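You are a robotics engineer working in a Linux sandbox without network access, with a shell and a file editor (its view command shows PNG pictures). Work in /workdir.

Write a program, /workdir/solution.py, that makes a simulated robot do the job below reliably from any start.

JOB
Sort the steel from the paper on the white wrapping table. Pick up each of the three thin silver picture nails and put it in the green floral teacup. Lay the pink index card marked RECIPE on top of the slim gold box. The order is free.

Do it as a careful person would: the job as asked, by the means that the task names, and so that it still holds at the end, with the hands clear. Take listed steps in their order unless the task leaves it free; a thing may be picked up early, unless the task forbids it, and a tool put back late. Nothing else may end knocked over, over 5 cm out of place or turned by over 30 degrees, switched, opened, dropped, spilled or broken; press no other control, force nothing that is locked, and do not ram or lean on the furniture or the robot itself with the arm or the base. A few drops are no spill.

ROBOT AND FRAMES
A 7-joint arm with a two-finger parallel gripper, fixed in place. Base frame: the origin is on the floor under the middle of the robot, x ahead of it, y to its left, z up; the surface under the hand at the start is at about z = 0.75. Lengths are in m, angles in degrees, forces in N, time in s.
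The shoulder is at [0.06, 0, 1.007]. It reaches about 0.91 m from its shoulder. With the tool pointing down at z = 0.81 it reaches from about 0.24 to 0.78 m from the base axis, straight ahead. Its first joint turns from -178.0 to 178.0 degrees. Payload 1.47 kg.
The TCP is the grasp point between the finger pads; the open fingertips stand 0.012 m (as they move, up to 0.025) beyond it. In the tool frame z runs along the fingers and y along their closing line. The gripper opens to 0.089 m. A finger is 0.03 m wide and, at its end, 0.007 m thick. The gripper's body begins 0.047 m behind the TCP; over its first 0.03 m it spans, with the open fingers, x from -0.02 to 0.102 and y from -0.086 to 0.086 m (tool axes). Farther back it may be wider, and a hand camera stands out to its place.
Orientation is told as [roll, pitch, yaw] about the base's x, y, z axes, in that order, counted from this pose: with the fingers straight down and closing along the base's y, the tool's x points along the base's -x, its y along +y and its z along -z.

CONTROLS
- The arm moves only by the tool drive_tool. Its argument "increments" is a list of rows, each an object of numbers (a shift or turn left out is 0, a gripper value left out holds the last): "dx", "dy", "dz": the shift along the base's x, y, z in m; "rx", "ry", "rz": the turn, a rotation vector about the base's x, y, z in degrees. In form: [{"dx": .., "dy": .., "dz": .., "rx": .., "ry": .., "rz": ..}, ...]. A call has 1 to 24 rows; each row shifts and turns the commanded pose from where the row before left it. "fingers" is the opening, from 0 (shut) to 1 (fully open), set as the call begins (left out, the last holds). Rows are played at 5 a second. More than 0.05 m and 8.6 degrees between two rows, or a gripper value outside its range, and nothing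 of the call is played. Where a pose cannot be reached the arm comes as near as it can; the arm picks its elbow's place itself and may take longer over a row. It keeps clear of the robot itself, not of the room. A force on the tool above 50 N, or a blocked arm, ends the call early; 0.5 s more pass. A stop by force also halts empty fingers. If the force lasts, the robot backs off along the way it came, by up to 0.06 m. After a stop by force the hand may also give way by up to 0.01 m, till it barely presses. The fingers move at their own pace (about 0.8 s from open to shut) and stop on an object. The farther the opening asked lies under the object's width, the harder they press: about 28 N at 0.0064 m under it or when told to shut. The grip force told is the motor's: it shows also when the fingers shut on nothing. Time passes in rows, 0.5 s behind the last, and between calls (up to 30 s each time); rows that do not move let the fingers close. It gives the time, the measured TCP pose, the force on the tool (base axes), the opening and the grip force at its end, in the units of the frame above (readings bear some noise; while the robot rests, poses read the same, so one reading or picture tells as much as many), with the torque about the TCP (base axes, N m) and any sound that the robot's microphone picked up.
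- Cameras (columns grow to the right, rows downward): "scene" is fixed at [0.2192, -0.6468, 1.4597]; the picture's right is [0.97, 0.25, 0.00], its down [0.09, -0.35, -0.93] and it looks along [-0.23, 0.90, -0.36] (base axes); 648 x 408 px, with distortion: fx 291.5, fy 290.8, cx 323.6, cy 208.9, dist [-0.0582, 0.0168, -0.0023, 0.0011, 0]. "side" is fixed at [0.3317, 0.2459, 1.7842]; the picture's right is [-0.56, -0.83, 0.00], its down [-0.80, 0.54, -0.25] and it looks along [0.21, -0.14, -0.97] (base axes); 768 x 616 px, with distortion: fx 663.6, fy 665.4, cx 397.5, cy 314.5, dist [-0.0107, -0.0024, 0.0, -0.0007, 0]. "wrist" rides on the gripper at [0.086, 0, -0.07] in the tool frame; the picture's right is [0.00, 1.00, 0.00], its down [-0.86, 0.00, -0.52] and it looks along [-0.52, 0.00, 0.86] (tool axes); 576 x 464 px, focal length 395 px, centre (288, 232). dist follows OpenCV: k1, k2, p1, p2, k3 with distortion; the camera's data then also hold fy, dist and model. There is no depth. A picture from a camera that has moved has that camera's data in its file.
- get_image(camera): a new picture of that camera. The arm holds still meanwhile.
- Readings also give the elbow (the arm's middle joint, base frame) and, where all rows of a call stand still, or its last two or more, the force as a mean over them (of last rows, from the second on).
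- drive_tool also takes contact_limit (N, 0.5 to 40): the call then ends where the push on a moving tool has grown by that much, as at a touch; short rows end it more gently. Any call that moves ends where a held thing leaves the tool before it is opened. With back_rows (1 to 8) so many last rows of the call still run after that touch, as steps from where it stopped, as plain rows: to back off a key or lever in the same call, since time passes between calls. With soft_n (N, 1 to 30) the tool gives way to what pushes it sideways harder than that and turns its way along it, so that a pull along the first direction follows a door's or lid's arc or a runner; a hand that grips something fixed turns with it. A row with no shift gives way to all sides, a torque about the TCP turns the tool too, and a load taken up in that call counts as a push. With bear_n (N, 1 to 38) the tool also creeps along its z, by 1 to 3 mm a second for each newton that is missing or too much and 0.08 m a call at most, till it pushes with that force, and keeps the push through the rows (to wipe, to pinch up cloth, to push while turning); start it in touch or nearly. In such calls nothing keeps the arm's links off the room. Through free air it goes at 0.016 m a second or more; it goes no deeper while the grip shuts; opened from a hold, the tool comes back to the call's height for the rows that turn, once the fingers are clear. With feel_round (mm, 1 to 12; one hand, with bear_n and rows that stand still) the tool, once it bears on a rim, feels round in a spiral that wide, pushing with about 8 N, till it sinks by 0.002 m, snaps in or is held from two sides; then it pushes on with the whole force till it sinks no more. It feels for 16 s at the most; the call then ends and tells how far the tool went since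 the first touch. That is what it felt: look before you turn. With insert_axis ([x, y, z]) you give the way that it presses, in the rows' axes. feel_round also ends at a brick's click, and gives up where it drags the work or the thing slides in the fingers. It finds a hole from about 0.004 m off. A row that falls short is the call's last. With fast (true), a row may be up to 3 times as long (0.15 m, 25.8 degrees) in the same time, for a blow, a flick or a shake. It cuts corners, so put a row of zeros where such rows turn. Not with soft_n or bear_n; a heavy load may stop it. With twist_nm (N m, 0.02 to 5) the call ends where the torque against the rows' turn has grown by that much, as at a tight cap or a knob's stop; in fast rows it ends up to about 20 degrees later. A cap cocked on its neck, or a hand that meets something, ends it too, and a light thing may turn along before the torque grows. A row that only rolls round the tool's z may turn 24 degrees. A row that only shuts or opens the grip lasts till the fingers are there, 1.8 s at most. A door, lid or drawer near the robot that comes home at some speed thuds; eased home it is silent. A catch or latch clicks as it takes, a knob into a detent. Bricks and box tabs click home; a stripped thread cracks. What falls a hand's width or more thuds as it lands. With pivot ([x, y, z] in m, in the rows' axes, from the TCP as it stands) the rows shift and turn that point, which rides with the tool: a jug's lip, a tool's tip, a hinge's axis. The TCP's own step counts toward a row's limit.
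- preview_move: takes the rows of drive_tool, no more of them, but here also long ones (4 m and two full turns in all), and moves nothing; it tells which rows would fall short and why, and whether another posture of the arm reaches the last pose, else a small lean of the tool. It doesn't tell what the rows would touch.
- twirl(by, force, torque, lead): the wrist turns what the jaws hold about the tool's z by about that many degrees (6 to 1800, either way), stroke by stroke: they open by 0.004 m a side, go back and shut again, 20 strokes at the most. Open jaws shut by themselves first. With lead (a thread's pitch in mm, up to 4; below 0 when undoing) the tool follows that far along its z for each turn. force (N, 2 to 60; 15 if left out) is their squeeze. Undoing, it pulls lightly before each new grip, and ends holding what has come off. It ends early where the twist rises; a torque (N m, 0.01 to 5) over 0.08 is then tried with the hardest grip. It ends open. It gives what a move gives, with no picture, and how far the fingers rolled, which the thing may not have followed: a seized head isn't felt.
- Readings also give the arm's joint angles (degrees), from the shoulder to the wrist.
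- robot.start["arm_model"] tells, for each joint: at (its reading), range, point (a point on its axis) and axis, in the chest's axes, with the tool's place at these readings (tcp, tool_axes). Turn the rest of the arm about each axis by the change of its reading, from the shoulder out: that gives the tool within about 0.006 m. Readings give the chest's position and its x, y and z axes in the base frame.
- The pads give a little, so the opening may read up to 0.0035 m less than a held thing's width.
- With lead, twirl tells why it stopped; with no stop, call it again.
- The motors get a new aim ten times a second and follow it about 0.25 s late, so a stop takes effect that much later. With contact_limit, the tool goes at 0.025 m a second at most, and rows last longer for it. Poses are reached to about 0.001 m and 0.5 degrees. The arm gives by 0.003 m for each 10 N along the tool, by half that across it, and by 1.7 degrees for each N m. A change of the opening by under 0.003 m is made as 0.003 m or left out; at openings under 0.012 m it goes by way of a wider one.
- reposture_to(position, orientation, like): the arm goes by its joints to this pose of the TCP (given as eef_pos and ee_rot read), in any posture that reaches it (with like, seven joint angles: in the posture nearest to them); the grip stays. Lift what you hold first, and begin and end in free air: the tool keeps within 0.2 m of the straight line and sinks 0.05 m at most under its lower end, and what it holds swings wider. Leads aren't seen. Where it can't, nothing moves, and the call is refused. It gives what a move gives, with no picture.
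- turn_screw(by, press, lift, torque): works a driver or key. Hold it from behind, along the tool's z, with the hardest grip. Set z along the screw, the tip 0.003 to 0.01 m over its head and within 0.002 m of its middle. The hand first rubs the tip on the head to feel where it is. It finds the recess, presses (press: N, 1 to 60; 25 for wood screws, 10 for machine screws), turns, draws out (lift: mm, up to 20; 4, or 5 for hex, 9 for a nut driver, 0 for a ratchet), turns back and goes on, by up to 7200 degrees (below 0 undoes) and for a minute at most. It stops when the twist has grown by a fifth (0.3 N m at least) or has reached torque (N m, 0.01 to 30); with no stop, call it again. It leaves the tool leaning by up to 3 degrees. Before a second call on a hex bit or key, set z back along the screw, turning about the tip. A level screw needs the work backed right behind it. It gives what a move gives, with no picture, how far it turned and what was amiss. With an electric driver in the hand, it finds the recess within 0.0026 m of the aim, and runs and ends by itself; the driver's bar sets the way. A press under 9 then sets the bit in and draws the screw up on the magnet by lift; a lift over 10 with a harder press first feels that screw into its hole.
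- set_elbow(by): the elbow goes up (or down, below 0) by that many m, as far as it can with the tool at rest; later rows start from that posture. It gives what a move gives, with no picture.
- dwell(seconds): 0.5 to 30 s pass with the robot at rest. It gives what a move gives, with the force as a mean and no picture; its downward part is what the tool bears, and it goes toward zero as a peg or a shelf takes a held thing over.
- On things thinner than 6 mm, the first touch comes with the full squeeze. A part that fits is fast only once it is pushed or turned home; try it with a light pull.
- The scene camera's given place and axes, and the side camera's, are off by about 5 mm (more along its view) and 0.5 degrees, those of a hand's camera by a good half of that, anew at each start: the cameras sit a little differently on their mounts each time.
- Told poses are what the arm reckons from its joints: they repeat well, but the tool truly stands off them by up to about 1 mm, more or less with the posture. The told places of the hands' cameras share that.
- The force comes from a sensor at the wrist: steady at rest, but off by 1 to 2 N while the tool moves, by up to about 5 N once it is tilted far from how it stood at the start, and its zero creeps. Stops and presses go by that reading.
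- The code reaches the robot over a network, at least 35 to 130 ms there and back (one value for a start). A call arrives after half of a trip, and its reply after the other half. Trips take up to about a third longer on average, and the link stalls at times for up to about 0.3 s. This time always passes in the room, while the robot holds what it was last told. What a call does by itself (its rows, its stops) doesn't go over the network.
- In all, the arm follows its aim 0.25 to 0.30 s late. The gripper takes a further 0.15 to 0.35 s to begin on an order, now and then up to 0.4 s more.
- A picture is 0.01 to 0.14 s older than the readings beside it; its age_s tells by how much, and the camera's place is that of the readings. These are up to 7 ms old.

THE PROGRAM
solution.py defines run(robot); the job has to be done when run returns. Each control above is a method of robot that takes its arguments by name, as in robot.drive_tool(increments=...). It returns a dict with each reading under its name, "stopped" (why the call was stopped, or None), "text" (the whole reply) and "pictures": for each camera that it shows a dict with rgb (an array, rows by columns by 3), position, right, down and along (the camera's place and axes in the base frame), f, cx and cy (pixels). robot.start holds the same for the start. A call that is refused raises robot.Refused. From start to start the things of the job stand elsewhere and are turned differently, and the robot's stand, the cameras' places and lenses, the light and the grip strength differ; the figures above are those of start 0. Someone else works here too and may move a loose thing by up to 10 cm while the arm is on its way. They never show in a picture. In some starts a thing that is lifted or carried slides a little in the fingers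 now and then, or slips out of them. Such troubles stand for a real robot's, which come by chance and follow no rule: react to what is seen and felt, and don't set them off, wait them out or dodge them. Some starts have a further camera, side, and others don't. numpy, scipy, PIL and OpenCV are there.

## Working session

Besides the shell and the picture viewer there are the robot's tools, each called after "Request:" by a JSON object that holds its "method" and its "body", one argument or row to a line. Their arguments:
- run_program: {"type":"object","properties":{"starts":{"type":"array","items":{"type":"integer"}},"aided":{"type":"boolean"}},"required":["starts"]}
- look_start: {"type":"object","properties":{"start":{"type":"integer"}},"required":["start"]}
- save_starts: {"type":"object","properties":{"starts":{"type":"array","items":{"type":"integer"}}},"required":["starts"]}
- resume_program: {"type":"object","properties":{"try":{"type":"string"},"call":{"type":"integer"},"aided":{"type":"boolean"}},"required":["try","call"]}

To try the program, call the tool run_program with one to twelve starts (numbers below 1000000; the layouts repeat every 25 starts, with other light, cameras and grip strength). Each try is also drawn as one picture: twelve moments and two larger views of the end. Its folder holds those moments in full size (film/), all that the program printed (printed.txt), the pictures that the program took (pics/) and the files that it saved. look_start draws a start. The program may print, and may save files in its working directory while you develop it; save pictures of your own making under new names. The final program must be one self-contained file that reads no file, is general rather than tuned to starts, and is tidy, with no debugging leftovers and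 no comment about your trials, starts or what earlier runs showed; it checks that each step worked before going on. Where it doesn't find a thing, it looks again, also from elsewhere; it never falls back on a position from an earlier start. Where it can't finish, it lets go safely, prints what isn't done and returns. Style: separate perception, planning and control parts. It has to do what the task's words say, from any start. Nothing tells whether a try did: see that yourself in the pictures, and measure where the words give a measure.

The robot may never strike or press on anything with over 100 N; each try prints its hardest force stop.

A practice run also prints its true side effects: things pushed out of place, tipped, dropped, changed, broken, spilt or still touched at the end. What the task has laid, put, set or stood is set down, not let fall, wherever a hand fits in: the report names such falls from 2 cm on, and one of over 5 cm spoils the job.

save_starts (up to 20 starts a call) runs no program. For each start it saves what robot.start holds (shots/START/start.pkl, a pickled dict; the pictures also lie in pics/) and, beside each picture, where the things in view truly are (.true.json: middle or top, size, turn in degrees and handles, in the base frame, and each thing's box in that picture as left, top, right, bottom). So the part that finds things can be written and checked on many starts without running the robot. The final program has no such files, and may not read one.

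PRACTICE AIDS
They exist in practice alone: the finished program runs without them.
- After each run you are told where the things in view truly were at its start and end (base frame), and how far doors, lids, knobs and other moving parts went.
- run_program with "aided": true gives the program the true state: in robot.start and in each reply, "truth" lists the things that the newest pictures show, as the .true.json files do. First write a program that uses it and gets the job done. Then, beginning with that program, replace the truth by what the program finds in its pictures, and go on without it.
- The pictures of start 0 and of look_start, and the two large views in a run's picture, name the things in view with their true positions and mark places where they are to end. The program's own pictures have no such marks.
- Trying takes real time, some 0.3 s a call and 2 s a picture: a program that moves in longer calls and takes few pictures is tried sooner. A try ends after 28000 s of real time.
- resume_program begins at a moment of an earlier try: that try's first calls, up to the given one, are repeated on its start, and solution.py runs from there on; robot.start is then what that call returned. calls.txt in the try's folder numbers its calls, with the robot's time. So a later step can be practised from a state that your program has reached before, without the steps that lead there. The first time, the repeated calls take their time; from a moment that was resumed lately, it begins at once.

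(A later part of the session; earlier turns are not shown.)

```bash
cd /workdir; cat src/d_things.py src/e_table.py
```

```text
def pink_layer(photo):
    red, blue, _ = photo.tints()
    mask = (red > 0.22) & (red < 0.62) & (blue > 0.1) & (blue < 0.9 * red + 0.03)
    return cv2.morphologyEx(np.float32(mask), cv2.MORPH_CLOSE, disc(5))


def gold_layer(photo):
    red, blue, _ = photo.tints()
    mask = (blue < -0.5) & (red > -0.03) & (red < 0.02 - 0.2 * blue)
    pattern = int(np.clip(photo.pixels_across(0.015), 4, 40))
    return cv2.morphologyEx(np.float32(mask), cv2.MORPH_CLOSE, disc(pattern))


def green_layer(photo):
    return np.clip(-photo.tints(0.6)[0], -0.02, 0.1)


def fit_slab(photos, layers, size, top, xy):
    """The place of a flat block of known size whose outline best matches a coloured patch."""
    grid = Grid.around(xy, 0.11, 0.002)
    points = grid.points()
    views = []
    for photo, layer in zip(photos, layers):
        seen = photo.sees(points, top)
        patch = photo.read(layer, points, top)[seen]
        if patch.sum() > 20:
            foot_shift = (photo.position[:2] - xy) * size[2] / (photo.position[2] - top + size[2])
            views.append((points[seen], patch, foot_shift))

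    def covers(place):
        axes = np.array([unit(place[2]), unit(place[2] + 90)]).T
        for seen_points, patch, foot_shift in views:
            shift = foot_shift @ axes
            local = (seen_points - place[:2]) @ axes - shift / 2
            outside = (np.abs(local) - (np.array(size[:2]) + np.abs(shift)) / 2).max(axis=1)
            yield np.clip(0.5 - outside / 0.003, 0, 1), patch

    def misfit(place):
        return sum(cover @ (1 - 2 * patch) for cover, patch in covers(place))

    def descend(start):
        simplex = np.vstack([start, start + np.diag([0.01, 0.01, 10])])
        return optimize.minimize(misfit, start, method="Nelder-Mead",
                                 options=dict(initial_simplex=simplex, xatol=0.02, fatol=0.5))

    starts = sorted((np.r_[xy, yaw] for yaw in range(0, 180, 15)), key=misfit)[:2]
    best = min(map(descend, starts), key=lambda fit: fit.fun).x
    both, either, outline = np.array([(cover @ patch, np.maximum(cover, patch).sum(), cover.sum())
                                      for cover, patch in covers(best)]).T
    shown = min(outline.max() * grid.cell ** 2 / (0.8 * size[0] * size[1]), 1.0)
    return Item(best[:2], wrap(best[2], 180), size[0], shown * both.sum() / either.sum())


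def find_slab(photos, colour_layer, size, base):
    layers = [colour_layer(photo) for photo in photos]
    top = base + size[2]
    patches = np.uint8(opened(mosaic(photos, layers, top), 2))
    _, _, measures, centres = cv2.connectedComponentsWithStats(patches)
    shares = measures[1:, cv2.CC_STAT_AREA] * ROOM.cell ** 2 / (size[0] * size[1])
    fits = [fit_slab(photos, layers, size, top, ROOM.place(centre[::-1]))
            for centre, share in zip(centres[1:], shares) if 0.3 < share < 2.0]
    return max((fit for fit in fits if fit.score > 0.5), key=lambda fit: fit.score, default=None)


def find_card(photos, base=TABLE_Z):
    return find_slab(photos, pink_layer, CARD_SIZE, base)


def find_box(photos):
    return find_slab(photos, gold_layer, BOX_SIZE, TABLE_Z)


def find_cup(photos):
    """The cup by the thin green ring of its rim. Its yaw is the handle's bearing, if seen."""
    return max(filter(None, map(find_rim, photos)), key=lambda cup: cup.score, default=None)


def find_rim(photo):
    green = green_layer(photo)
    grid = photo.footprint(RIM_Z, 0.001, limit=0.3)
    points = grid.points()
    seen = np.float32(photo.sees(points, RIM_Z))
    flat = photo.read(green, points, RIM_Z) * seen
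    radii = np.hypot(*(np.indices((103, 103)) - 51)) * grid.cell

    def ring_mean(radius):
        kernel = np.float32(np.exp(-((radii - radius) / 0.0015) ** 2))
        total, share = (cv2.filter2D(layer, -1, kernel / kernel.sum(), borderType=cv2.BORDER_CONSTANT)
                        for layer in (flat, seen))
        return total / np.maximum(share, 0.6)

    beside = np.maximum(ring_mean(CUP_RADIUS - 0.006), ring_mean(CUP_RADIUS + 0.009))
    response = ring_mean(CUP_RADIUS) - beside
    peak = np.unravel_index(np.argmax(response), response.shape)
    if response[peak] < 0.024:
        return None
    xy, bearings = grid.place(peak), np.arange(0, 360, 5.0)
    spokes = xy + np.linspace(0.05, 0.058, 5)[:, None, None] * unit(bearings)
    handle = (photo.read(green, spokes, RIM_Z - 0.01) * photo.sees(spokes, RIM_Z - 0.01)).mean(axis=0)
    whole = photo.sees(xy + CUP_RADIUS * unit(bearings)[None], RIM_Z).mean()
    yaw = bearings[np.argmax(handle)] if handle.max() > 0.05 else None
    return Item(xy, yaw, 2 * CUP_RADIUS, response[peak] * whole)


def rim_in_place(photo, cup):
    """Whether a close picture shows green where the cup's rim should be."""
    rim = cup.xy + CUP_RADIUS * unit(np.arange(0, 360, 5.0))[None]
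    near_green = cv2.dilate(cv2.GaussianBlur(green_layer(photo), (0, 0), 1.5), disc(14))
    seen = photo.sees(rim, RIM_Z) | (photo.read(photo.tints(3.0)[2], rim, RIM_Z) > -0.7)
    green = photo.read(near_green, rim, RIM_Z)[seen] > 0.05
    return green.sum() >= 24 and green.mean() > 0.75


def behind_cup(photo, cup, xy, margin):
    """Whether the line of sight to points of the table passes through the cup."""
    if cup is None:
        return np.zeros(xy.shape[:-1], bool)
    slant = (photo.position[:2] - xy) / (photo.position[2] - TABLE_Z)
    return np.any([np.linalg.norm(xy + height * slant - cup.xy, axis=-1) < radius + margin
                   for height, radius in ((0.017, 0.03), (0.036, 0.036), (CUP_HEIGHT, 0.04))], axis=0)


def bare_layer(photo):
    """The open table top, with the card on it: the main stretch that has its colour."""
    red, blue, light = photo.tints(1.2)
    broad_red, broad_blue, broad_light = (
        cv2.medianBlur(np.uint8(np.clip(layer * scale + 128, 0, 255)), 9) / scale - 128 / scale
        for layer, scale in ((red, 250), (blue, 250), (light, 60)))
    plain = ((np.abs(red) < 0.2) & (np.abs(broad_red) < 0.08) & (broad_blue > -0.2) & (broad_blue < 0.1)
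             & (broad_light > -0.9))
    plain = np.uint8(plain) | cv2.dilate(np.uint8(pink_layer(photo)), disc(4))
    labels, _ = ndimage.label(plain & photo.clear)
    nearness = np.indices(labels.shape)[0].ravel() ** 2.0
    stretch = labels == 1 + np.argmax(np.bincount(labels.ravel(), nearness, minlength=2)[1:])
    holes, _ = ndimage.label(~stretch)
    speck = photo.pixels_across(0.018) ** 2
    return np.float32(stretch | (np.bincount(holes.ravel()) < speck)[holes])


def floor_layer(photo):
    """The orange-brown of the floor, which the flat tags on the table share."""
    red, blue, _ = photo.tints(1.2)
    return cv2.morphologyEx(np.float32((red > 0.12) & (blue < -0.25)), cv2.MORPH_OPEN, disc(5))


def find_edge(photos):
    """The table's near edge to the left of the robot; its yaw points into the table."""
    grid = Grid((0.05, 0.3), (0.4, 0.66), 0.002)
    points, marks = grid.points(), []
    for photo in photos:
        bare = (photo.read(bare_layer(photo), points, TABLE_Z) > 0.5)
        seen = photo.sees(points, TABLE_Z)
        windows = np.lib.stride_tricks.sliding_window_view(np.where(seen, bare, 2), 24, axis=0)
        steps = np.argwhere((windows == np.repeat([0, 1], 12)).all(axis=-1))
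        marks.extend(grid.place(steps + [11.5, 0]))
    if len(marks) < 30:
        return None
    x, y = np.array(marks).T
    slope = stats.theilslopes(x, y)[0]
    middle = np.array([np.median(x - slope * (y - y.mean())), y.mean()])
    return Item(middle, -np.degrees(np.arctan(slope)), np.ptp(y), len(marks))


def signed_distance(mask):
    inside, outside = (cv2.distanceTransform(np.uint8(m), cv2.DIST_L2, 5) for m in (mask, ~mask))
    return np.clip(np.where(mask, 0.5 - inside, outside - 0.5) * ROOM.cell, -1, 1)


class TableMap:
    """How far each spot is from the things on the table: flat and tall ones, cup and card."""

    def __init__(self, photos, edge, cup, box, card):
        self.edge = edge
        points = ROOM.points()
        on_top = self.inset(points) > 0.012
        bare, covered, bulky = (np.zeros(ROOM.shape, bool) for _ in range(3))
        for photo in photos:
            seen = photo.sees(points, TABLE_Z) & on_top
            hidden = seen & behind_cup(photo, cup, points, 0.012)
            plain, brown = (photo.read(layer(photo), points, TABLE_Z) > 0.5
                            for layer in (bare_layer, floor_layer))
            covered |= hidden
            bare |= seen & ~hidden & plain
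            bulky |= seen & ~hidden & opened(~plain & ~brown, 2)
        flat = opened(on_top & ~bare & (bulky | ~covered), 1)
        if box:
            bulky &= slab_distance(points, box, BOX_SIZE) > 0.015
        labels, _ = ndimage.label(cv2.morphologyEx(np.uint8(opened(bulky, 2)), cv2.MORPH_CLOSE, disc(6)))
        tall = ndimage.binary_fill_holes(np.isin(labels, labels[opened(bulky, 10)]) & (labels > 0))
        self.to_flat, self.to_tall = signed_distance(flat | tall), signed_distance(tall)
        self.to_card = slab_distance(points, card, CARD_SIZE) if card else np.ones(ROOM.shape)
        self.to_cup = np.ones(ROOM.shape)
        if cup:
            self.set_cup(cup)

    def set_cup(self, cup):
        offset = ROOM.points() - cup.xy
        if cup.yaw is None:
            self.to_cup = np.linalg.norm(offset, axis=-1) - CUP_HANDLE_REACH
        else:
            on_handle = np.clip(offset @ unit(cup.yaw), 0, CUP_HANDLE_REACH - 0.005)[..., None] * unit(cup.yaw)
            self.to_cup = np.minimum(np.linalg.norm(offset, axis=-1) - CUP_RADIUS - 0.002,
                                     np.linalg.norm(offset - on_handle, axis=-1) - 0.006)

    def inset(self, xy):
        return inset(xy, self.edge)

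    def clearance(self, points, with_cup=True):
        """How far points of the room are from the nearest thing."""
        layers = [(self.to_flat, FLAT_HEIGHT), (self.to_tall, TALL_HEIGHT), (self.to_cup, CUP_HEIGHT)]
        return np.min([np.maximum(ROOM.read(layer, points[..., :2], 1.0), points[..., 2] - TABLE_Z - height)
                       for layer, height in layers[:2 + with_cup]], axis=0)
```

```bash
cd /workdir; cat src/f_plan.py src/g_control.py
```

```text
# ======================================================================================
# Planning
# ======================================================================================

# Where the hand comes down, its opening, the middle of what it takes (tool frame), how it goes on.
Move = namedtuple("Move", "pose opening middle onward", defaults=(None, None, ()))
Stroke = namedtuple("Stroke", "bearing setback curvature length")


def wrist_span(pose):
    """The distance from the shoulder to the wrist that a pose asks of the arm."""
    along = tool_axes(pose)[:, 2]
    offset = pose[:3] - WRIST_LENGTH * along - [*SHOULDER, SHOULDER_Z]
    return float(np.hypot(offset @ along, np.linalg.norm(np.cross(offset, along)) - WRIST_OFFSET))


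def in_reach(pose):
    return WRIST_SPANS[0] < wrist_span(pose) < WRIST_SPANS[1] and abs(wrist_turn(pose)) < 155


def wrist_turn(pose):
    return wrap(pose[3] - azimuth(pose))


def drawn_into_reach(pose):
    """The pose, shifted toward or away from the shoulder as far as the arm needs."""
    outward = np.r_[unit(azimuth(pose)), 0, 0, 0, 0]
    for _ in range(60):
        span = wrist_span(pose)
        if WRIST_SPANS[0] <= span <= WRIST_SPANS[1]:
            break
        pose = pose + outward * (0.004 if span < WRIST_SPANS[0] else -0.004)
    return pose


def hand_hull(opening):
    """Points on the hand's hull in the tool frame; the first sixteen are on the fingers."""
    inner = opening * FULL_OPENING / 2
    tip = fingertip_reach(2 * inner)
    rings = [(-0.015, 0.015, inner + 0.007, tip), (-0.015, 0.015, inner + 0.012, tip - 0.025),
             (-0.012, 0.012, inner + 0.026, -0.03), (-0.02, 0.02, max(0.05, inner + 0.042), -0.052),
             (0.07, 0.11, 0.018, -0.052), (0.07, 0.11, 0.018, -0.098), (-0.057, 0.037, 0.05, -0.1),
             (-0.045, 0.045, 0.045, -0.17), (-0.045, 0.045, 0.045, -0.25)]
    return np.array([(x, y, z) for low, high, half, z in rings
                     for x, y in itertools.product((low, (low + high) / 2, high), (-half, 0, half))
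                     if y or x in (low, high)])


def in_room(pose, tool_points):
    return pose[:3] + tool_points @ tool_axes(pose).T


def crowding(table, pose, opening, with_cup=True):
    """A cost for how near the fingers and the rest of the hand come to other things."""
    room = table.clearance(in_room(pose, hand_hull(opening)), with_cup)
    return 70 * np.clip(0.008 - room[:16].min(), 0, 0.03) + 30 * np.clip(0.02 - room[16:].min(), 0, 0.06)


def ranked(options):
    return [option for _, option in sorted(options, key=lambda pair: pair[0])]


def sweep(start, goal, step, turn=7.5):
    """Evenly spaced poses after a start up to a goal, on an arc about the shoulder."""
    ends = [np.r_[distance(pose, SHOULDER), azimuth(pose), pose[2], wrist_turn(pose), pose[4:]]
            for pose in (start, goal)]
    for count in itertools.count(1):
        polar = np.linspace(*ends, count + 1)
        poses = np.c_[SHOULDER + polar[:, :1] * unit(polar[:, 1]), polar[:, 2],
                      polar[:, 1] + polar[:, 3], polar[:, 4:]]
        rows = increments(poses)
        if np.linalg.norm(rows[:, :3], axis=1).max() < step and np.linalg.norm(rows[:, 3:], axis=1).max() < turn:
            return list(poses[1:])


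def increments(poses):
    """Shifts and rotation vectors from each pose to the next."""
    poses = np.asarray(poses)
    turns = Rotation.from_euler("ZYX", poses[:, 3:] * [1, -1, 1], degrees=True)
    return np.c_[np.diff(poses[:, :3], axis=0), (turns[1:] * turns[:-1].inv()).as_rotvec(degrees=True)]


def alike(pose, other):
    """Whether two poses are the same but for the robot's own play."""
    step = increments([pose, other])[0]
    return np.linalg.norm(step[:3]) < 0.005 and np.linalg.norm(step[3:]) < 4


def headroom(pose, table, hull, margin):
    """By how much a pose has to be raised to keep a margin from the things on the table."""
    lifts = np.arange(0.0, 0.2, 0.01)
    points = in_room(pose, hull) + lifts[:, None, None] * [0, 0, 1]
    return lifts[np.argmax(table.clearance(points).min(axis=1) > margin)] if table else 0.0


def route(start, goal, table, hull, step, detour=0.0):
    """Up, across and down again, as low as the things on the table allow."""
    across = np.array([start, *sweep(start, goal, step)])
    bulge = detour * np.sin(np.linspace(0, np.pi, len(across)))
    across[:, :2] += bulge[:, None] * unit(np.linspace(azimuth(start), azimuth(goal), len(across)))
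    across[:, 2] += [max(0.0, TABLE_Z + CRUISING_HEIGHT - in_room(pose, hull)[:, 2].min()) for pose in across]
    if table:
        margins = np.min([table.clearance(in_room(end, hull)).min() - 0.003
                          + 0.3 * np.linalg.norm(across[:, :2] - end[:2], axis=1) for end in (start, goal)], axis=0)
        across[:, 2] += ndimage.maximum_filter1d(
            [headroom(pose, table, hull, min(margin, 0.02)) for pose, margin in zip(across, margins)], 3)
    corners = [start, *map(drawn_into_reach, across), goal]
    return [pose for a, b in zip(corners, corners[1:]) if np.abs(increments([a, b])).max() > 1e-4
            for pose in sweep(a, b, step * 1.1, 8.2)]


def carrying_route(start, goal, table, hull, load):
    """The route that keeps a load over the clear table top for most of the way."""
    margin = 0.02 + np.linalg.norm(np.ptp(load, axis=0)) / 2
    options = []
    for detour in np.array([0, -0.12, 0.12, -0.25, 0.25]) * distance(start, goal):
        path = route(start, goal, table, np.vstack([hull, load]), 0.03, detour)
        xy = np.array([in_room(pose, load).mean(axis=0)[:2] for pose in [start, *path]])
        gaps = [table.inset(xy), *(ROOM.read(layer, xy) for layer in (table.to_cup, table.to_card, table.to_flat))]
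        exposure = [3, 3, 2, 1] @ np.clip(margin - np.array(gaps), 0, margin)
        options.append((exposure.sum() + 0.3 * abs(detour), path))
    return ranked(options)[0]


def view_pose(xy, height):
    """The hand pose from which the camera sees a spot from above, clear of the fingers."""
    heading = azimuth(xy)
    lean = np.interp(distance(xy, SHOULDER), [0.24, 0.4], [6, CAMERA_SLANT])
    spot = xy + unit(heading) * height * np.tan(np.radians(max(CAMERA_SLANT - lean - 7, -4)))
    return drawn_into_reach(pose_placing(CAMERA_IN_TOOL, [*spot, TABLE_Z + height], heading, lean))


def survey_poses(round_number):
    """Views that together cover the table within reach; each round they lie a little elsewhere."""
    turn, height = ((0, 0.38), (-10, 0.36), (10, 0.34))[round_number % 3]
    rings = ((0.35, (65, 28, -8, -45)), (0.62, (-27, 0, 27, 54)))
    return [drawn_into_reach(pose_placing(CAMERA_IN_TOOL, [*(SHOULDER + radius * unit(bearing + turn)),
                                                           TABLE_Z + height], bearing + turn, CAMERA_SLANT))
            for radius, bearings in rings for bearing in bearings]


def touching_pose(xy, heading, lean, opening):
    """The pose in which the lowest part of the fingertips rests on a spot of the table."""
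    lowest = [-FINGER_HALF_WIDTH * np.sign(lean), 0, fingertip_reach(opening * FULL_OPENING)]
    return pose_placing(lowest, [*xy, TABLE_Z], heading, lean)


def nail_grasps(nail, table):
    """Ways to pinch a nail, the best first. A long nail is taken toward one end."""
    options = []
    for end, skew, lean, opening in itertools.product(
            (0, 180), (0, -15, 15, -30, 30), (0, 10, -10, 20, -20, 30), (0.28, 0.19)):
        heading = nail.yaw + end + skew
        offset = 0.0 if nail.length < LONG_NAIL else -0.019 if lean > 0 else 0.019
        spot = nail.xy + offset * unit(nail.yaw + end)
        pose = touching_pose(spot, heading, lean, opening)
        if in_reach(pose) and in_reach(raised(pose, 0.03)):
            middle = (np.r_[spot - offset * unit(heading), NAIL_Z] - pose[:3]) @ tool_axes(pose)
            cost = (crowding(table, pose, opening) + (skew / 30) ** 2 + abs(skew) / 60 + abs(lean) / 35
                    + 0.5 * (wrist_turn(pose) / 150) ** 2 + (0.15 + abs(skew) / 30) * (opening < 0.25))
            options.append((cost, Move(pose, opening, middle)))
    return ranked(options)


def nail_releases(nail, grasp, cup, table):
    """Poses that hold a nail low in the cup, the best first. A long nail goes in aslant."""
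    if nail.length < LONG_NAIL:
        lean, shift, height = np.clip(grasp.pose[4], -10, 10), 0.0, 0.021
    else:
        free_end = np.sign(grasp.middle[0])
        lean, shift, height = grasp.pose[4] - 45 * free_end, -0.006 * free_end, 0.041
    options = []
    for turn in range(-150, 151, 30):
        heading = azimuth(cup.xy) + turn
        pose = pose_placing(grasp.middle, [*(cup.xy + shift * unit(heading)), TABLE_Z + height], heading, lean)
        if in_reach(pose) and in_reach(raised(pose, 0.06)):
            cramped = max(0.0, 0.3 - wrist_span(pose))
            options.append((crowding(table, pose, 0.17, False) + 0.4 * (turn / 150) ** 2 + 8 * cramped, Move(pose)))
    return ranked(options)


def arc(xy, bearing, curvature, length):
    """Where an arc ends, and its bearing there."""
    turn = curvature * length
    chord = length * np.sinc(turn / (2 * np.pi))
    return xy + chord[..., None] * unit(bearing + np.degrees(turn) / 2), bearing + np.degrees(turn)


def docked(xy, yaw, table, slack=0.0):
    """Whether a card juts end first over the near edge, where a level hand has room for it."""
    return ((np.abs(table.inset(xy) - DOCK_INSET) < 0.0032 + 0.004 * slack)
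            & (np.abs(wrap(yaw - table.edge.yaw, 180)) < 6 + 7 * slack)
            & (np.abs(xy[..., 1] - np.mean(DOCK_SPAN)) < np.ptp(DOCK_SPAN) / 2 + 0.02 * slack))


def outline(half_length, half_width):
    """Points around a rectangle, along and across it from its middle."""
    shares = np.linspace(-1, 1, 5)
    return np.array([(a, b) for a in shares for b in shares if max(abs(a), abs(b)) == 1]) * [half_length, half_width]


def room_for_card(xy, bearing, table, half_size=CARD_HALF_SIZE):
    """How near the outline of a card, turned to a bearing, comes to other things."""
    ahead, left = np.float32(unit(bearing)), np.float32(unit(bearing + 90))
    to_things = np.minimum(table.to_flat, table.to_cup)
    return np.min([ROOM.read(to_things, xy + a * ahead + b * left) for a, b in outline(*half_size)], axis=0)


def room_for_pusher(xy, bearing, table):
    """How near two fingertips that push along a bearing come to other things or their limits."""
    left = unit(bearing + 90)
    radius = np.linalg.norm(xy - SHOULDER, axis=-1)
    inner_finger = table.inset(xy) + 0.025 * np.abs(left @ unit(table.edge.yaw))
    rooms = [ROOM.read(table.to_tall, xy) - 0.045, radius - 0.235, 0.71 - radius, inner_finger - 0.011]
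    for side in (-1, 1):
        rooms += [ROOM.read(table.to_flat, xy + side * 0.025 * left) - 0.015,
                  ROOM.read(table.to_cup, xy + side * 0.033 * left) - 0.02]
    return np.min(rooms, axis=0)


def plan_stroke(card, table):
    """The first of the pushes that bring the card to its dock, found by a beam search."""
    curvatures = np.array([0.0, -2, 2, -4.5, 4.5, -7, 7])[:, None]
    lengths = np.arange(1, 51) * 0.006
    least_room = min(0.004, room_for_card(card.xy, card.yaw, table) - 0.005)
    least_inset = min(0.055, table.inset(card.xy) - 0.003)
    beam = np.array([[*card.xy, card.yaw, 0.0, np.nan, 0, 0, 0]])
    best = None
    for _ in range(8):
        reached = []
        for side in range(4):
            setback, half_width = CARD_HALF_SIZE[::-1 if side % 2 else 1]
            start, bearing = beam[:, None, None, :2], beam[:, None, None, 2] + 90 * side
            xy, ahead = arc(start, bearing, curvatures, lengths)
            card_room = room_for_card(xy, ahead, table, (setback, half_width))
            hand_room = np.minimum(
                room_for_pusher(xy - (setback + FINGER_HALF_WIDTH) * unit(ahead), ahead, table),
                room_for_pusher(start - (setback + FINGER_HALF_WIDTH + PUSH_GAP) * unit(bearing), bearing, table))
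            outward = unit(ahead) @ unit(table.edge.yaw) < -0.9
            possible = ((card_room > least_room) & (hand_room > 0) & (np.abs(curvatures * lengths) < 1.6)
                        & (table.inset(xy) > np.where(outward, min(DOCK_INSET - 0.004, least_inset), least_inset)))
            tightness = np.maximum(0.02 - card_room, 0) + np.maximum(0.012 - hand_room, 0)
            cost = (beam[:, None, None, 3] + 1 + lengths * (1.5 + 0.15 * np.abs(curvatures))
                    + 3 * np.cumsum(tightness, axis=-1))
            state, bend, step = np.nonzero(np.logical_and.accumulate(possible, axis=-1))
            stroke = np.c_[bearing[state, 0, 0], np.full(len(state), setback), curvatures[bend, 0], lengths[step]]
            first = np.where(np.isnan(beam[state, 4:5]), stroke, beam[state, 4:])
            reached.append(np.c_[xy[state, bend, step], ahead[state, bend, step] - 90 * side,
                                 cost[state, bend, step], first])
        reached = np.vstack(reached)
        done = reached[docked(reached[:, :2], reached[:, 2], table)]
        if len(done):
            done[:, 3] += np.abs(wrap(done[:, 2] - table.edge.yaw, 180)) / 60
            best = min([*done] if best is None else [best, *done], key=lambda row: row[3])
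        beam = most_promising(reached if best is None else reached[reached[:, 3] + 1 < best[3]], table)
        if not len(beam):
            break
    return None if best is None else Stroke(*best[4:])


def most_promising(states, table):
    """The cheapest state in each cell of place and turn, cut to those nearest the dock."""
    aside = np.maximum(np.abs(states[:, 1] - np.mean(DOCK_SPAN)) - np.ptp(DOCK_SPAN) / 2, 0)
    askew = np.abs(wrap(states[:, 2] - table.edge.yaw, 180)) / 90
    states = states[np.argsort(states[:, 3] + 7 * aside + 0.8 * askew + 2 * table.inset(states[:, :2]))]
    cells = np.floor(np.c_[states[:, :2] / 0.03, states[:, 2] % 180 / 15]) @ [1e4, 1e2, 1]
    return states[np.sort(np.unique(cells, return_index=True)[1])[:250]]


def card_pushes(card, stroke, table):
    """The hand's poses along a stroke, fingertips on the table, either way round; the best first."""
    count = int(np.ceil(stroke.length / 0.012))
    xy, bearings = arc(card.xy, stroke.bearing, stroke.curvature, np.linspace(0, stroke.length, count + 1))
    xy = xy - (stroke.setback + FINGER_HALF_WIDTH) * unit(bearings)
    xy, bearings = np.vstack([xy[0] - PUSH_GAP * unit(bearings[0]), xy]), np.r_[bearings[0], bearings]
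    height = TABLE_Z + fingertip_reach(PUSH_OPENING * FULL_OPENING)
    options = []
    for flip in (0, 180):
        path = [np.r_[point, height, bearing + flip, 0, 0] for point, bearing in zip(xy, bearings)]
        twist = max(abs(wrist_turn(pose)) for pose in path)
        if twist < 165:
            crowded = max(crowding(table, pose, PUSH_OPENING) for pose in path)
            options.append((twist / 150 + crowded, Move(path[0], PUSH_OPENING, onward=path[1:])))
    return ranked(options)


def card_drags(card, table):
    """Ways to drag a card by its face out of a place that is too tight or too far; the best first."""
    options = []
    for bearing in range(0, 360, 15):
        track = card.xy + np.linspace(0, DRAG_LENGTH, 22)[:, None] * unit(bearing)
        room = np.minimum(room_for_card(track, card.yaw, table), table.inset(track) - 0.06)
        remote = max(abs(distance(track[-1], SHOULDER) - 0.47) - 0.1, 0)
        for lean in (0, 15, 30, 45):
            path = [touching_pose(xy - 0.01 * unit(bearing), azimuth(card.xy), lean, DRAG_OPENING) for xy in track]
            if in_reach(raised(path[0], 0.045)) and in_reach(path[-1]):
                crowded = max(crowding(table, pose, DRAG_OPENING) for pose in path[::7])
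                cost = crowded + 12 * remote - 30 * np.minimum(room, 0.03).mean()
                options.append((cost, Move(path[0], DRAG_OPENING, onward=path[1:])))
                break
    return ranked(options)


def level_pose(tool_point, point, bearing, pitch=0.0):
    """A hand that points along a bearing, pitched down, with its fingers one above the other."""
    return pose_placing(tool_point, point, bearing + 90, 0.0, pitch - 90)


def card_grasp(card, table):
    """The level grasp of a docked card, with the fingertips just short of the table's edge."""
    bearing = table.edge.yaw + wrap(card.yaw - table.edge.yaw, 180)
    slant = np.radians(bearing - table.edge.yaw)
    beyond_tips = (table.inset(card.xy) + 0.008 + 0.009 * abs(np.sin(slant))) / np.cos(slant)
    middle = np.array([0, 0, fingertip_reach(CARD_OPENING * FULL_OPENING) + beyond_tips])
    return Move(level_pose(middle, [*card.xy, TABLE_Z + CARD_SIZE[2] / 2], bearing), CARD_OPENING, middle)


def held_card(middle):
    """The outline of a held card in the tool frame."""
    along, across = outline(*CARD_HALF_SIZE).T
    return middle + np.c_[across, np.zeros_like(along), along]


def card_releases(middle, box, table):
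    """Poses that hold the card aslant with its far end on the box, the best first.

    The card may lie a little off the box's middle, to keep clear of what stands beside it.
    """
    height = TABLE_Z + BOX_SIZE[2] + 0.001 + CARD_HALF_SIZE[0] * np.sin(np.radians(CARD_PITCH))
    options = []
    for turn, back, aside in itertools.product(range(0, 360, 15), (0, 0.006, 0.012), (0, -0.007, 0.007)):
        bearing = box.yaw + turn
        xy = box.xy - back * unit(bearing) + aside * unit(bearing + 90)
        pose = level_pose(middle, [*xy, height], bearing, CARD_PITCH)
        withdrawn = shifted(pose, -0.04 * unit(bearing))
        if all(map(in_reach, (pose, raised(pose, 0.04), withdrawn))):
            across = abs(wrap(turn, 180)) / 90
            inward = abs(wrap(bearing - azimuth(box.xy))) / 180
            card_room = table.clearance(in_room(raised(pose, 0.02), held_card(middle))).min()
            crowded = (crowding(table, pose, 1.0) + crowding(table, withdrawn, 1.0)
                       + 40 * np.clip(0.016 - card_room, 0, 0.03))
            options.append((crowded + 2 * across + inward ** 2 + 10 * np.hypot(back, aside), Move(pose)))
    return ranked(options)


def free_spot(table, near):
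    """A spot within easy reach that is far from all things and from the table's edge."""
    points = ROOM.points()
    room = np.min([table.to_flat, table.to_cup, table.inset(points), np.full(ROOM.shape, 0.15)], axis=0)
    awkward = np.abs(np.linalg.norm(points - SHOULDER, axis=-1) - 0.48)
    merit = room - np.maximum(awkward - 0.1, 0) - 0.05 * np.linalg.norm(points - near[:2], axis=-1)
    return ROOM.place(np.unravel_index(np.argmax(merit), merit.shape))


# ======================================================================================
# Control
# ======================================================================================

class Setback(Exception):
    """A step did not work; the job looks again and tries anew."""


class Arm:
    """The robot's controls, in terms of hand poses."""

    def __init__(self, robot):
        self.robot, self.reading = robot, robot.start
        self.opening = self.width / FULL_OPENING
        self.load = None

    @property
    def width(self):
        return self.reading["gripper_width"]

    @property
    def pose(self):
        turn = Rotation.from_euler("xyz", self.reading["ee_rot"], degrees=True) * HALF_TURN
        heading, dip, roll = turn.as_euler("ZYX", degrees=True)
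        return np.r_[self.reading["eef_pos"], heading, -dip, roll]

    def picture(self):
        return self.robot.get_image(camera="wrist")["pictures"]["wrist"]

    def square_up(self, pose):
        """Take up a pose on the spot, with the elbow and the wrist in one upright plane."""
        joints = self.reading["joint angles"]
        turn = Rotation.from_matrix(tool_axes(pose) * [-1, 1, -1])
        self.reading = self.robot.reposture_to(
            position=pose[:3].tolist(), orientation=turn.as_euler("xyz", degrees=True).tolist(),
            like=[azimuth(pose), joints[1], 0, joints[3], 0, joints[5], 0])

    def face_outward(self):
        """Turn the camera away from the robot; from there the wrist can turn far both ways."""
        self.square_up(np.r_[self.pose[:3], azimuth(self.pose), 0, 0])

    def tidy_posture(self):
        if abs(self.reading["joint angles"][2]) > 25:
            with contextlib.suppress(self.robot.Refused):
                self.square_up(self.pose)

    def rows(self, poses):
        return [dict(zip(("dx", "dy", "dz", "rx", "ry", "rz"), map(float, row)))
                for row in increments([self.pose, *poses])]

    def can_follow(self, poses):
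        spaced = poses[::-1][::len(poses) // MAX_ROWS + 1][::-1]
        try:
            return "fall short" not in self.robot.preview_move(increments=self.rows(spaced))["text"]
        except self.robot.Refused:
            return False

    def follow(self, poses, **options):
        """Drive through poses; tells whether something stopped the hand on the way."""
        rows = self.rows(poses)
        for first in range(0, len(rows), MAX_ROWS):
            self.reading = self.robot.drive_tool(increments=rows[first:first + MAX_ROWS], **options)
            self.check_load()
            if self.reading["stopped"]:
                return True
        return False

    def move(self, goal, step=0.04):
        if self.follow(sweep(self.pose, goal, step)):
            raise Setback("the hand was stopped")

    def rise(self):
        """Lift the hand straight up till the fingers are clear of the cup's height."""
        lack = RIM_Z + 0.05 - self.pose[2]
        if lack > 0.005:
            self.move(drawn_into_reach(raised(self.pose, lack)), 0.02)

    def travel(self, goal, table, opening=None):
        """Go to a pose over the things on the table, setting empty fingers on the way."""
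        options = {}
        if opening is not None and opening != self.opening:
            self.rise()
            self.opening = options["fingers"] = opening
        for _ in range(3):
            path = self.route_to(goal, table)
            if path and self.follow(path, **options):
                raise Setback("the hand was stopped")
            if alike(self.pose, goal):
                return
        raise Setback("a pose is out of reach")

    def route_to(self, goal, table):
        hull = hand_hull(self.opening)
        if self.load is None:
            return route(self.pose, goal, table, hull, 0.044)
        return carrying_route(self.pose, goal, table, hull, self.load)

    def feel_to(self, goal, limit=3.0):
        """Creep toward a pose; tells whether the hand touched something first."""
        return self.follow(sweep(self.pose, goal, 0.0052), contact_limit=limit)

    def touch_table(self, pose):
        """Lower the fingertips till they touch, and make sure that it is the table."""
        touched = self.feel_to(raised(pose, -0.006))
        if not touched or self.pose[2] > pose[2] + 0.0035:
            raise Setback("the fingers did not land on the bare table")

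    def slide(self, move, height, limit):
        """Go on along the table at a height over the touch; tells whether something was in the way."""
        lift = self.pose[2] + height - move.pose[2]
        return self.follow([raised(pose, lift) for pose in (move.pose, *move.onward)], contact_limit=limit)

    def grip(self, opening):
        self.opening = opening
        self.reading = self.robot.drive_tool(increments=[{"dx": 0.0}], fingers=opening)

    def pinch(self, thickness, outline):
        """Shut the fingers on a thing of a known thickness, whose outline then rides along."""
        opening = self.opening
        self.grip(0.0)
        if not 0.5 * thickness < self.width < thickness + 0.003:
            self.grip(opening)
            raise Setback("the fingers did not get hold of it")
        self.load = outline

    def release(self, *openings):
        self.check_load()
        self.load = None
        for opening in openings:
            self.grip(opening)

    def check_load(self):
        if self.load is not None and self.width < 0.001:
            self.load = None
            raise Setback("it slipped out of the fingers")
```

```bash
cd /workdir; cat src/h_job.py; cat devtail.py ed.py lg.sh rl.py
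```

```text
# ======================================================================================
# The job
# ======================================================================================

class Job:
    """Looks, plans and acts, and keeps what is known of the table."""

    def __init__(self, robot):
        self.arm = Arm(robot)
        self.failures = (Setback, robot.Refused)
        self.calibration = self.table = self.edge = self.cup = self.box = self.card = None
        self.loose_nails, self.failed_poses = [], []
        self.surveys, self.nails_in_cup, self.card_on_box = 0, 0, False

    # ---- looking ----

    def photo(self):
        return Photo(self.arm.picture(), self.arm.width, self.calibration)

    def go_to_view(self, pose):
        pose = drawn_into_reach(raised(pose, headroom(pose, self.table, hand_hull(1.0), 0.03)))
        self.arm.travel(pose, self.table, 1.0 if self.arm.load is None else None)
        self.arm.tidy_posture()

    def look_at(self, xy, height=0.27):
        """A picture of a spot from above. If the cup shows in it, its place is renewed."""
        self.go_to_view(view_pose(xy, height))
        photo = self.photo()
        cup = find_cup([photo])
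        if cup and cup.score > 0.035:
            self.cup = cup
            self.table.set_cup(cup)
        return photo

    def survey(self):
        """Look over the whole table and renew all that is known of it."""
        self.surveys += 1
        shots = []
        for pose in survey_poses(self.surveys - 1):
            self.go_to_view(pose)
            shots.append((self.arm.picture(), self.arm.width))
        self.calibration = self.calibration or calibrate([picture for picture, _ in shots])
        photos = [Photo(*shot, self.calibration) for shot in shots]
        self.edge = find_edge(photos) or self.edge
        if self.edge is None:
            raise Setback("the table's edge is not to be found")
        self.cup, self.box, self.card = find_cup(photos), find_box(photos) or self.box, find_card(photos)
        self.loose_nails = find_nails(photos, self.cup, self.edge)
        self.table = TableMap(photos, self.edge, self.cup, self.box, self.card)

    def look_for(self, name, find):
        """Find a thing anew from right above: where it was, else around there, else anywhere."""
        for _ in range(4):
            if getattr(self, name) is None:
                self.survey()
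                continue
            spot = getattr(self, name).xy
            for height in (0.27, 0.38, 0.27):
                photo = self.look_at(spot, height)
                thing = find([photo])
                if thing and distance(thing.xy, spot) < 0.04:
                    setattr(self, name, thing)
                    return photo
                spot = thing.xy if thing else spot
            setattr(self, name, None)
        raise Setback(f"the {name} is not to be found")

    def look_for_cup(self):
        photo = self.look_for("cup", find_cup)
        self.table.set_cup(self.cup)
        return photo

    def look_for_card(self):
        photo = self.look_for("card", find_card)
        if self.table.inset(self.card.xy) < 0.06:
            self.table.edge = find_edge([photo]) or self.edge
        return photo

    def look_for_nail(self, nail):
        for height in (0.27, 0.33, 0.24):
            near = [other for other in find_nails([self.look_at(nail.xy, height)], self.cup, self.edge)
                    if distance(other.xy, nail.xy) < 0.13 and abs(other.length - nail.length) < 0.02]
            if near:
                found = min(near, key=lambda other: distance(other.xy, nail.xy))
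                if distance(found.xy, nail.xy) < 0.04:
                    return found
                nail = found
        raise Setback("a nail is no longer where it was")

    # ---- steps that all moves share ----

    def approach(self, moves, hover):
        """Hover over the best move that has not failed before and that the robot can reach."""
        untried = (move for move in moves if not any(alike(move.pose, pose) for pose in self.failed_poses))
        for move in itertools.islice(untried, 25):
            above = raised(move.pose, hover)
            if self.arm.can_follow([*self.arm.route_to(above, self.table), move.pose, *move.onward]):
                self.arm.travel(above, self.table, move.opening)
                return move
        raise Setback("no pose for it is in reach")

    @contextlib.contextmanager
    def trying(self, move):
        """Note a move that fails, so that the next try takes another."""
        try:
            yield
        except Setback:
            self.failed_poses.append(move.pose)
            raise

    def attempt(self, step, *arguments):
        """Run a step. If it fails, say why and get the hand empty and clear."""
        try:
            step(*arguments)
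            return True
        except self.failures as failure:
            print("Setback:", failure)
            self.recover()
            return False

    def recover(self):
        for step in (self.arm.rise, self.put_back, self.arm.rise):
            with contextlib.suppress(*self.failures):
                step()

    def put_back(self):
        """Set whatever is still held down on a free spot of the table."""
        if self.arm.load is None:
            return
        held_level = self.arm.pose[5] < -45
        spot = free_spot(self.table, self.arm.pose)
        middle = self.arm.load.mean(axis=0)
        if held_level:
            pose = level_pose(middle, [*spot, TABLE_Z + 0.044], azimuth(spot) - 45, CARD_PITCH + 12)
        else:
            pose = pose_placing(middle, [*spot, NAIL_Z], azimuth(spot))
        self.arm.travel(raised(pose, 0.03), self.table)
        self.arm.feel_to(pose)
        self.arm.release(*((0.3, 0.6, 1.0) if held_level else (0.2,)))
        if held_level:
            self.arm.move(shifted(pose, -0.05 * unit(pose[3] - 90)), 0.01)

    # ---- nails ----

    def sort_nails(self):
        """Move the nails, the short ones first, till a look over the table shows no more of them."""
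        idle_rounds = 0
        for _ in range(8):
            before = self.nails_in_cup
            for nail in sorted(self.loose_nails[:NAIL_COUNT + 1], key=lambda nail: nail.length):
                if not self.attempt(self.move_nail, nail):
                    self.attempt(self.move_nail, nail)
            self.attempt(self.survey)
            idle_rounds = idle_rounds + 1 if self.nails_in_cup == before else 0
            if idle_rounds > 2 or (self.nails_in_cup >= NAIL_COUNT and (idle_rounds or not self.loose_nails)):
                return

    def move_nail(self, nail):
        if self.cup is None:
            self.look_for_cup()
        nail = self.look_for_nail(nail)
        grasp = self.pick_nail(nail)
        self.lower_into_cup(nail, grasp)
        self.arm.release(0.17)
        self.arm.move(raised(self.arm.pose, 0.06), 0.015)
        for other in find_nails([self.look_for_cup()], self.cup, self.edge):
            if distance(other.xy, self.cup.xy) < 0.09 and not any(same_nail(other, n) for n in self.loose_nails):
                raise Setback("the nail came down beside the cup")
        self.nails_in_cup += 1

    def pick_nail(self, nail):
        grasp = self.approach(nail_grasps(nail, self.table), 0.03)
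        along = unit(nail.yaw) @ tool_axes(grasp.pose)[:2]
        with self.trying(grasp):
            self.arm.touch_table(grasp.pose)
            self.arm.pinch(NAIL_THICKNESS, grasp.middle + np.outer([-0.5, 0, 0.5], along) * nail.length)
        self.arm.move(raised(self.arm.pose, 0.03), 0.01)
        return grasp

    def lower_into_cup(self, nail, grasp):
        for _ in range(5):
            self.look_for_cup()
            pose = self.approach(nail_releases(nail, grasp, self.cup, self.table), 0.06).pose
            if rim_in_place(self.photo(), self.cup):
                self.arm.feel_to(pose, 2.5)
                if self.arm.pose[2] < pose[2] + 0.012 and rim_in_place(self.photo(), self.cup):
                    return
                self.arm.move(raised(pose, 0.06), 0.015)
            self.failed_poses.append(pose)
        raise Setback("the nail could not be lowered into the cup")

    # ---- card ----

    def lay_card(self):
        for _ in range(6):
            if self.attempt(self.move_card):
                return

    def move_card(self):
        if self.box is None:
            self.look_for("box", find_box)
        if not self.check_card():
            self.dock_card()
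            self.lower_onto_box(self.take_card())
            if not self.check_card():
                self.survey()
                raise Setback("the card does not lie on the box")

    def dock_card(self):
        """Push the card, stroke by stroke, till one end juts over the table's edge."""
        pushable = True
        for _ in range(16):
            if docked(self.card.xy, self.card.yaw, self.table, slack=1.0):
                return
            stroke = plan_stroke(self.card, self.table) if pushable else None
            if stroke is None:
                self.drag()
            pushable = stroke is None or self.attempt(self.push, stroke)
            self.look_for_card()
        raise Setback("the card did not get to the edge")

    def drag(self):
        move = self.approach(card_drags(self.card, self.table), 0.045)
        if self.arm.feel_to(raised(move.pose, -0.004)):
            self.arm.slide(move, -0.0012, 12)
            self.card = self.card._replace(xy=self.card.xy + 0.7 * (self.arm.pose - move.pose)[:2])

    def push(self, stroke):
        move = self.approach(card_pushes(self.card, stroke, self.table), 0.03)
        self.arm.touch_table(move.pose)
        blocked = self.arm.slide(move, 0.0005, 10)
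        xy, bearing = arc(self.card.xy, stroke.bearing, stroke.curvature, np.array(stroke.length))
        self.card = self.card._replace(xy=xy)
        self.arm.move(raised(shifted(self.arm.pose, -0.004 * unit(bearing)), 0.004))
        if blocked:
            raise Setback("the push was blocked")

    def take_card(self):
        grasp = card_grasp(self.card, self.table)
        ahead = unit(grasp.pose[3] - 90)
        before = shifted(grasp.pose, -0.05 * ahead)
        self.arm.travel(level_pose(np.zeros(3), raised(before, 0.11)[:3], before[3] - 90, 35), self.table,
                        grasp.opening)
        card = find_card([self.photo()])
        if card is None or distance(card.xy, self.card.xy) > 0.015:
            raise Setback("the card has moved")
        self.arm.move(raised(before, 0.07))
        self.arm.move(before, 0.02)
        try:
            self.arm.feel_to(grasp.pose)
            self.arm.pinch(CARD_SIZE[2], held_card(grasp.middle))
        except Setback:
            self.arm.move(before, 0.01)
            raise
        self.arm.move(raised(self.arm.pose, 0.04), 0.01)
        return grasp

    def lower_onto_box(self, grasp):
        for _ in range(5):
            pose = self.approach(card_releases(grasp.middle, self.box, self.table), 0.04).pose
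            if not self.box_in_place():
                continue
            self.arm.feel_to(pose, 2.0)
            if self.arm.pose[2] < pose[2] + 0.012:
                self.arm.release(0.3, 0.6, 1.0)
                self.arm.move(shifted(self.arm.pose, -0.04 * unit(pose[3] - 90)), 0.01)
                self.card = self.card._replace(xy=self.box.xy)
                return
            self.failed_poses.append(pose)
        raise Setback("the card could not be lowered onto the box")

    def box_in_place(self):
        """Look past the held card at the box; if it is not where it was, find it anew."""
        box = find_box([self.photo()])
        if box and distance(box.xy, self.box.xy) < 0.01 and abs(wrap(box.yaw - self.box.yaw, 180)) < 12:
            return True
        pose = shifted(self.arm.pose, -0.06 * unit(self.arm.pose[3] - 90))
        self.arm.travel(drawn_into_reach(raised(pose, 0.1)), self.table)
        self.box = find_box([self.photo()]) or box
        if self.box is None:
            raise Setback("the box is not to be found")
        return False

    def check_card(self):
        """The card has to lie over the box, and to look as large as it would at that height."""
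        card = find_card([self.look_for_card()], TABLE_Z + BOX_SIZE[2])
        self.card_on_box = bool(card and card.score > self.card.score
                                and slab_distance(card.xy, self.box, BOX_SIZE) < -0.005)
        return self.card_on_box

    # ---- the whole ----

    def do(self):
        self.attempt(self.arm.face_outward)
        self.attempt(self.survey)
        self.sort_nails()
        self.lay_card()
        self.recover()

    def report(self):
        missing = max(NAIL_COUNT - self.nails_in_cup, 0)
        if missing:
            print(f"Not done: {missing} of the nails are not known to be in the cup.")
        if not self.card_on_box:
            print("Not done: the card does not lie on the gold box.")
        if self.card_on_box and not missing:
            print("Done: the nails are in the cup and the card lies on the gold box.")


def run(robot):
    job = Job(robot)
    job.do()
    job.report()


# ---- dev logging ----
import pickle as _pk, time as _time
_LOG = open("log.txt", "w"); _SHOTS = []
def _log(*a): print(*a, file=_LOG, flush=True)
def _r(x, n=3): return np.round(np.array(x, float), n).tolist()
def _item(i): return None if i is None else (_r(i.xy), None if i.yaw is None else round(float(i.yaw), 1), round(float(i.length), 3), round(float(i.score), 3))
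class _Spy:
    def __init__(s, r): s.r = r; s.start = r.start; s.Refused = r.Refused; s.n = 0; s.last = r.start
    def __getattr__(s, name):
        def call(**k):
            s.n += 1
            try: r = getattr(s.r, name)(**k)
            except s.r.Refused as e: _log(s.n, name, "REFUSED", e); raise
            if name == "get_image":
                p = dict(r["pictures"]["wrist"]); p.pop("rgb"); _SHOTS.append(dict(n=s.n, width=s.last["gripper_width"], pos=s.last["eef_pos"], rot=s.last["ee_rot"], truth=r.get("truth"), pic=p))
                _pk.dump(_SHOTS, open("shots.pkl", "wb")); _log(s.n, "   pic")
                if "truth" in r and s.last["eef_pos"][2] < 1.0 - .02:
                    _log("       T", [(t["name"][-4:], t["centre"], t.get("yaw"), t.get("tilt")) for t in r["truth"] if "centre" in t and t["name"][-3:] != "pen"])
            elif name == "preview_move":
                if "fall short" in r["text"]: _log(s.n, "   preview", r["text"][:160])
            else:
                s.last = r; o = {a: b for a, b in k.items() if a in ("fingers", "contact_limit")}
                _log(s.n, "   t%.0f" % r["time"], len(k.get("increments", [])) or name, o or "", r["eef_pos"], _r(r["ee_rot"], 0), "F", r["force"], "w", r["gripper_width"], "q", np.round(r["joint angles"]).astype(int).tolist(), (r["stopped"] or "")[:110], r.get("sound") or r.get("sounds") or "")
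            return r
        return call
def _wrap(cls, name, after=None):
    f = getattr(cls, name)
    def g(self, *a, **k):
        _log(">", name, [_item(x) if isinstance(x, Item) else (_r(x) if isinstance(x, Stroke) else x) for x in a if isinstance(x, (Item, str, Stroke))])
        try: r = f(self, *a, **k)
        except Exception as e: _log("<", name, "RAISED", repr(e)); raise
        if after: _log("<", name, after(self, r))
        return r
    setattr(cls, name, g)
_wrap(Job, "survey", lambda j, r: dict(cup=_item(j.cup), box=_item(j.box), card=_item(j.card), edge=_item(j.edge), nails=[_item(n) for n in j.loose_nails], cal=_r(j.calibration.shift, 4)))
_wrap(Job, "look_for", lambda j, r: (_item(j.cup), _item(j.card)))
_wrap(Job, "look_for_nail", lambda j, r: _item(r))
_wrap(Job, "pick_nail", lambda j, r: (_r(r.pose), r.opening, _r(r.middle)))
_wrap(Job, "take_card", lambda j, r: (_r(r.pose), _r(r.middle)))
_wrap(Job, "box_in_place", lambda j, r: (r, _item(j.box)))
_wrap(Job, "lower_onto_box", lambda j, r: _item(j.box))
for _n in ("lower_into_cup", "push", "drag", "check_card", "recover", "dock_card"): _wrap(Job, _n)
def run(robot):
    job = Job(_Spy(robot)); job.do(); job.report(); _pk.dump(tuple(job.calibration), open("cal.pkl", "wb"))
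def sub(f,a,b,n=1):
    s=open(f).read(); assert s.count(a)>=1,(f,a); assert n!=1 or s.count(a)==1,(f,a,s.count(a)); open(f,'w').write(s.replace(a,b))
def between(f,a,b,new):
    s=open(f).read(); i=s.index(a); j=s.index(b,i+len(a)) if b else len(s); open(f,'w').write(s[:i]+new+s[j:])
A,B,C,D,T,F,G,H=[f'src/{x}.py' for x in 'a_common b_photo c_nails d_things e_table f_plan g_control h_job'.split()]
#!/bin/bash
# lg.sh RUN [from-pattern]: short log
f=$(ls -d /workdir/runs/$1*|head -1)/log.txt
if [ "$2" = steps ]; then grep -E "^[<>]|REFUSED|preview" $f | cut -c1-${3:-170}; else grep -v "pic$" $f | sed -E 's/stopped in row ([0-9]+): the force on the tool changed.*/touch \1/; s/-0\.0,/0,/g; s/\.0,/,/g; s/\.0\]/]/g' | cut -c1-${2:-190}; fi
"""load the pictures that a dev run took"""
import pickle, glob, numpy as np, cv2, sol, devlib
def shots(d):
    d=glob.glob(f'/workdir/runs/{d}*')[0]
    S=pickle.load(open(f'{d}/shots.pkl','rb'))
    try: cal=sol.Calibration(*pickle.load(open(f'{d}/cal.pkl','rb')))
    except FileNotFoundError: cal=sol.UNCALIBRATED
    files=sorted(glob.glob(f'{d}/pics/*_wrist.png'))[-len(S):]
    out={}
    for s,f in zip(S,files):
        s['file']=f; s['cal']=cal; out[s['n']]=s
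    return out
def rgb(s): return cv2.imread(s['file'])[...,::-1].copy()
def photo(s):
    p=dict(s['pic']); p['rgb']=rgb(s); q=sol.Photo(p,s['width'],s['cal']); q.rgb=p['rgb']; return q
def show(d,ns,name='view/a.png',cols=3):
    S=shots(d); devlib.sheet([rgb(S[n]) for n in ns],cols,name,ns)
```

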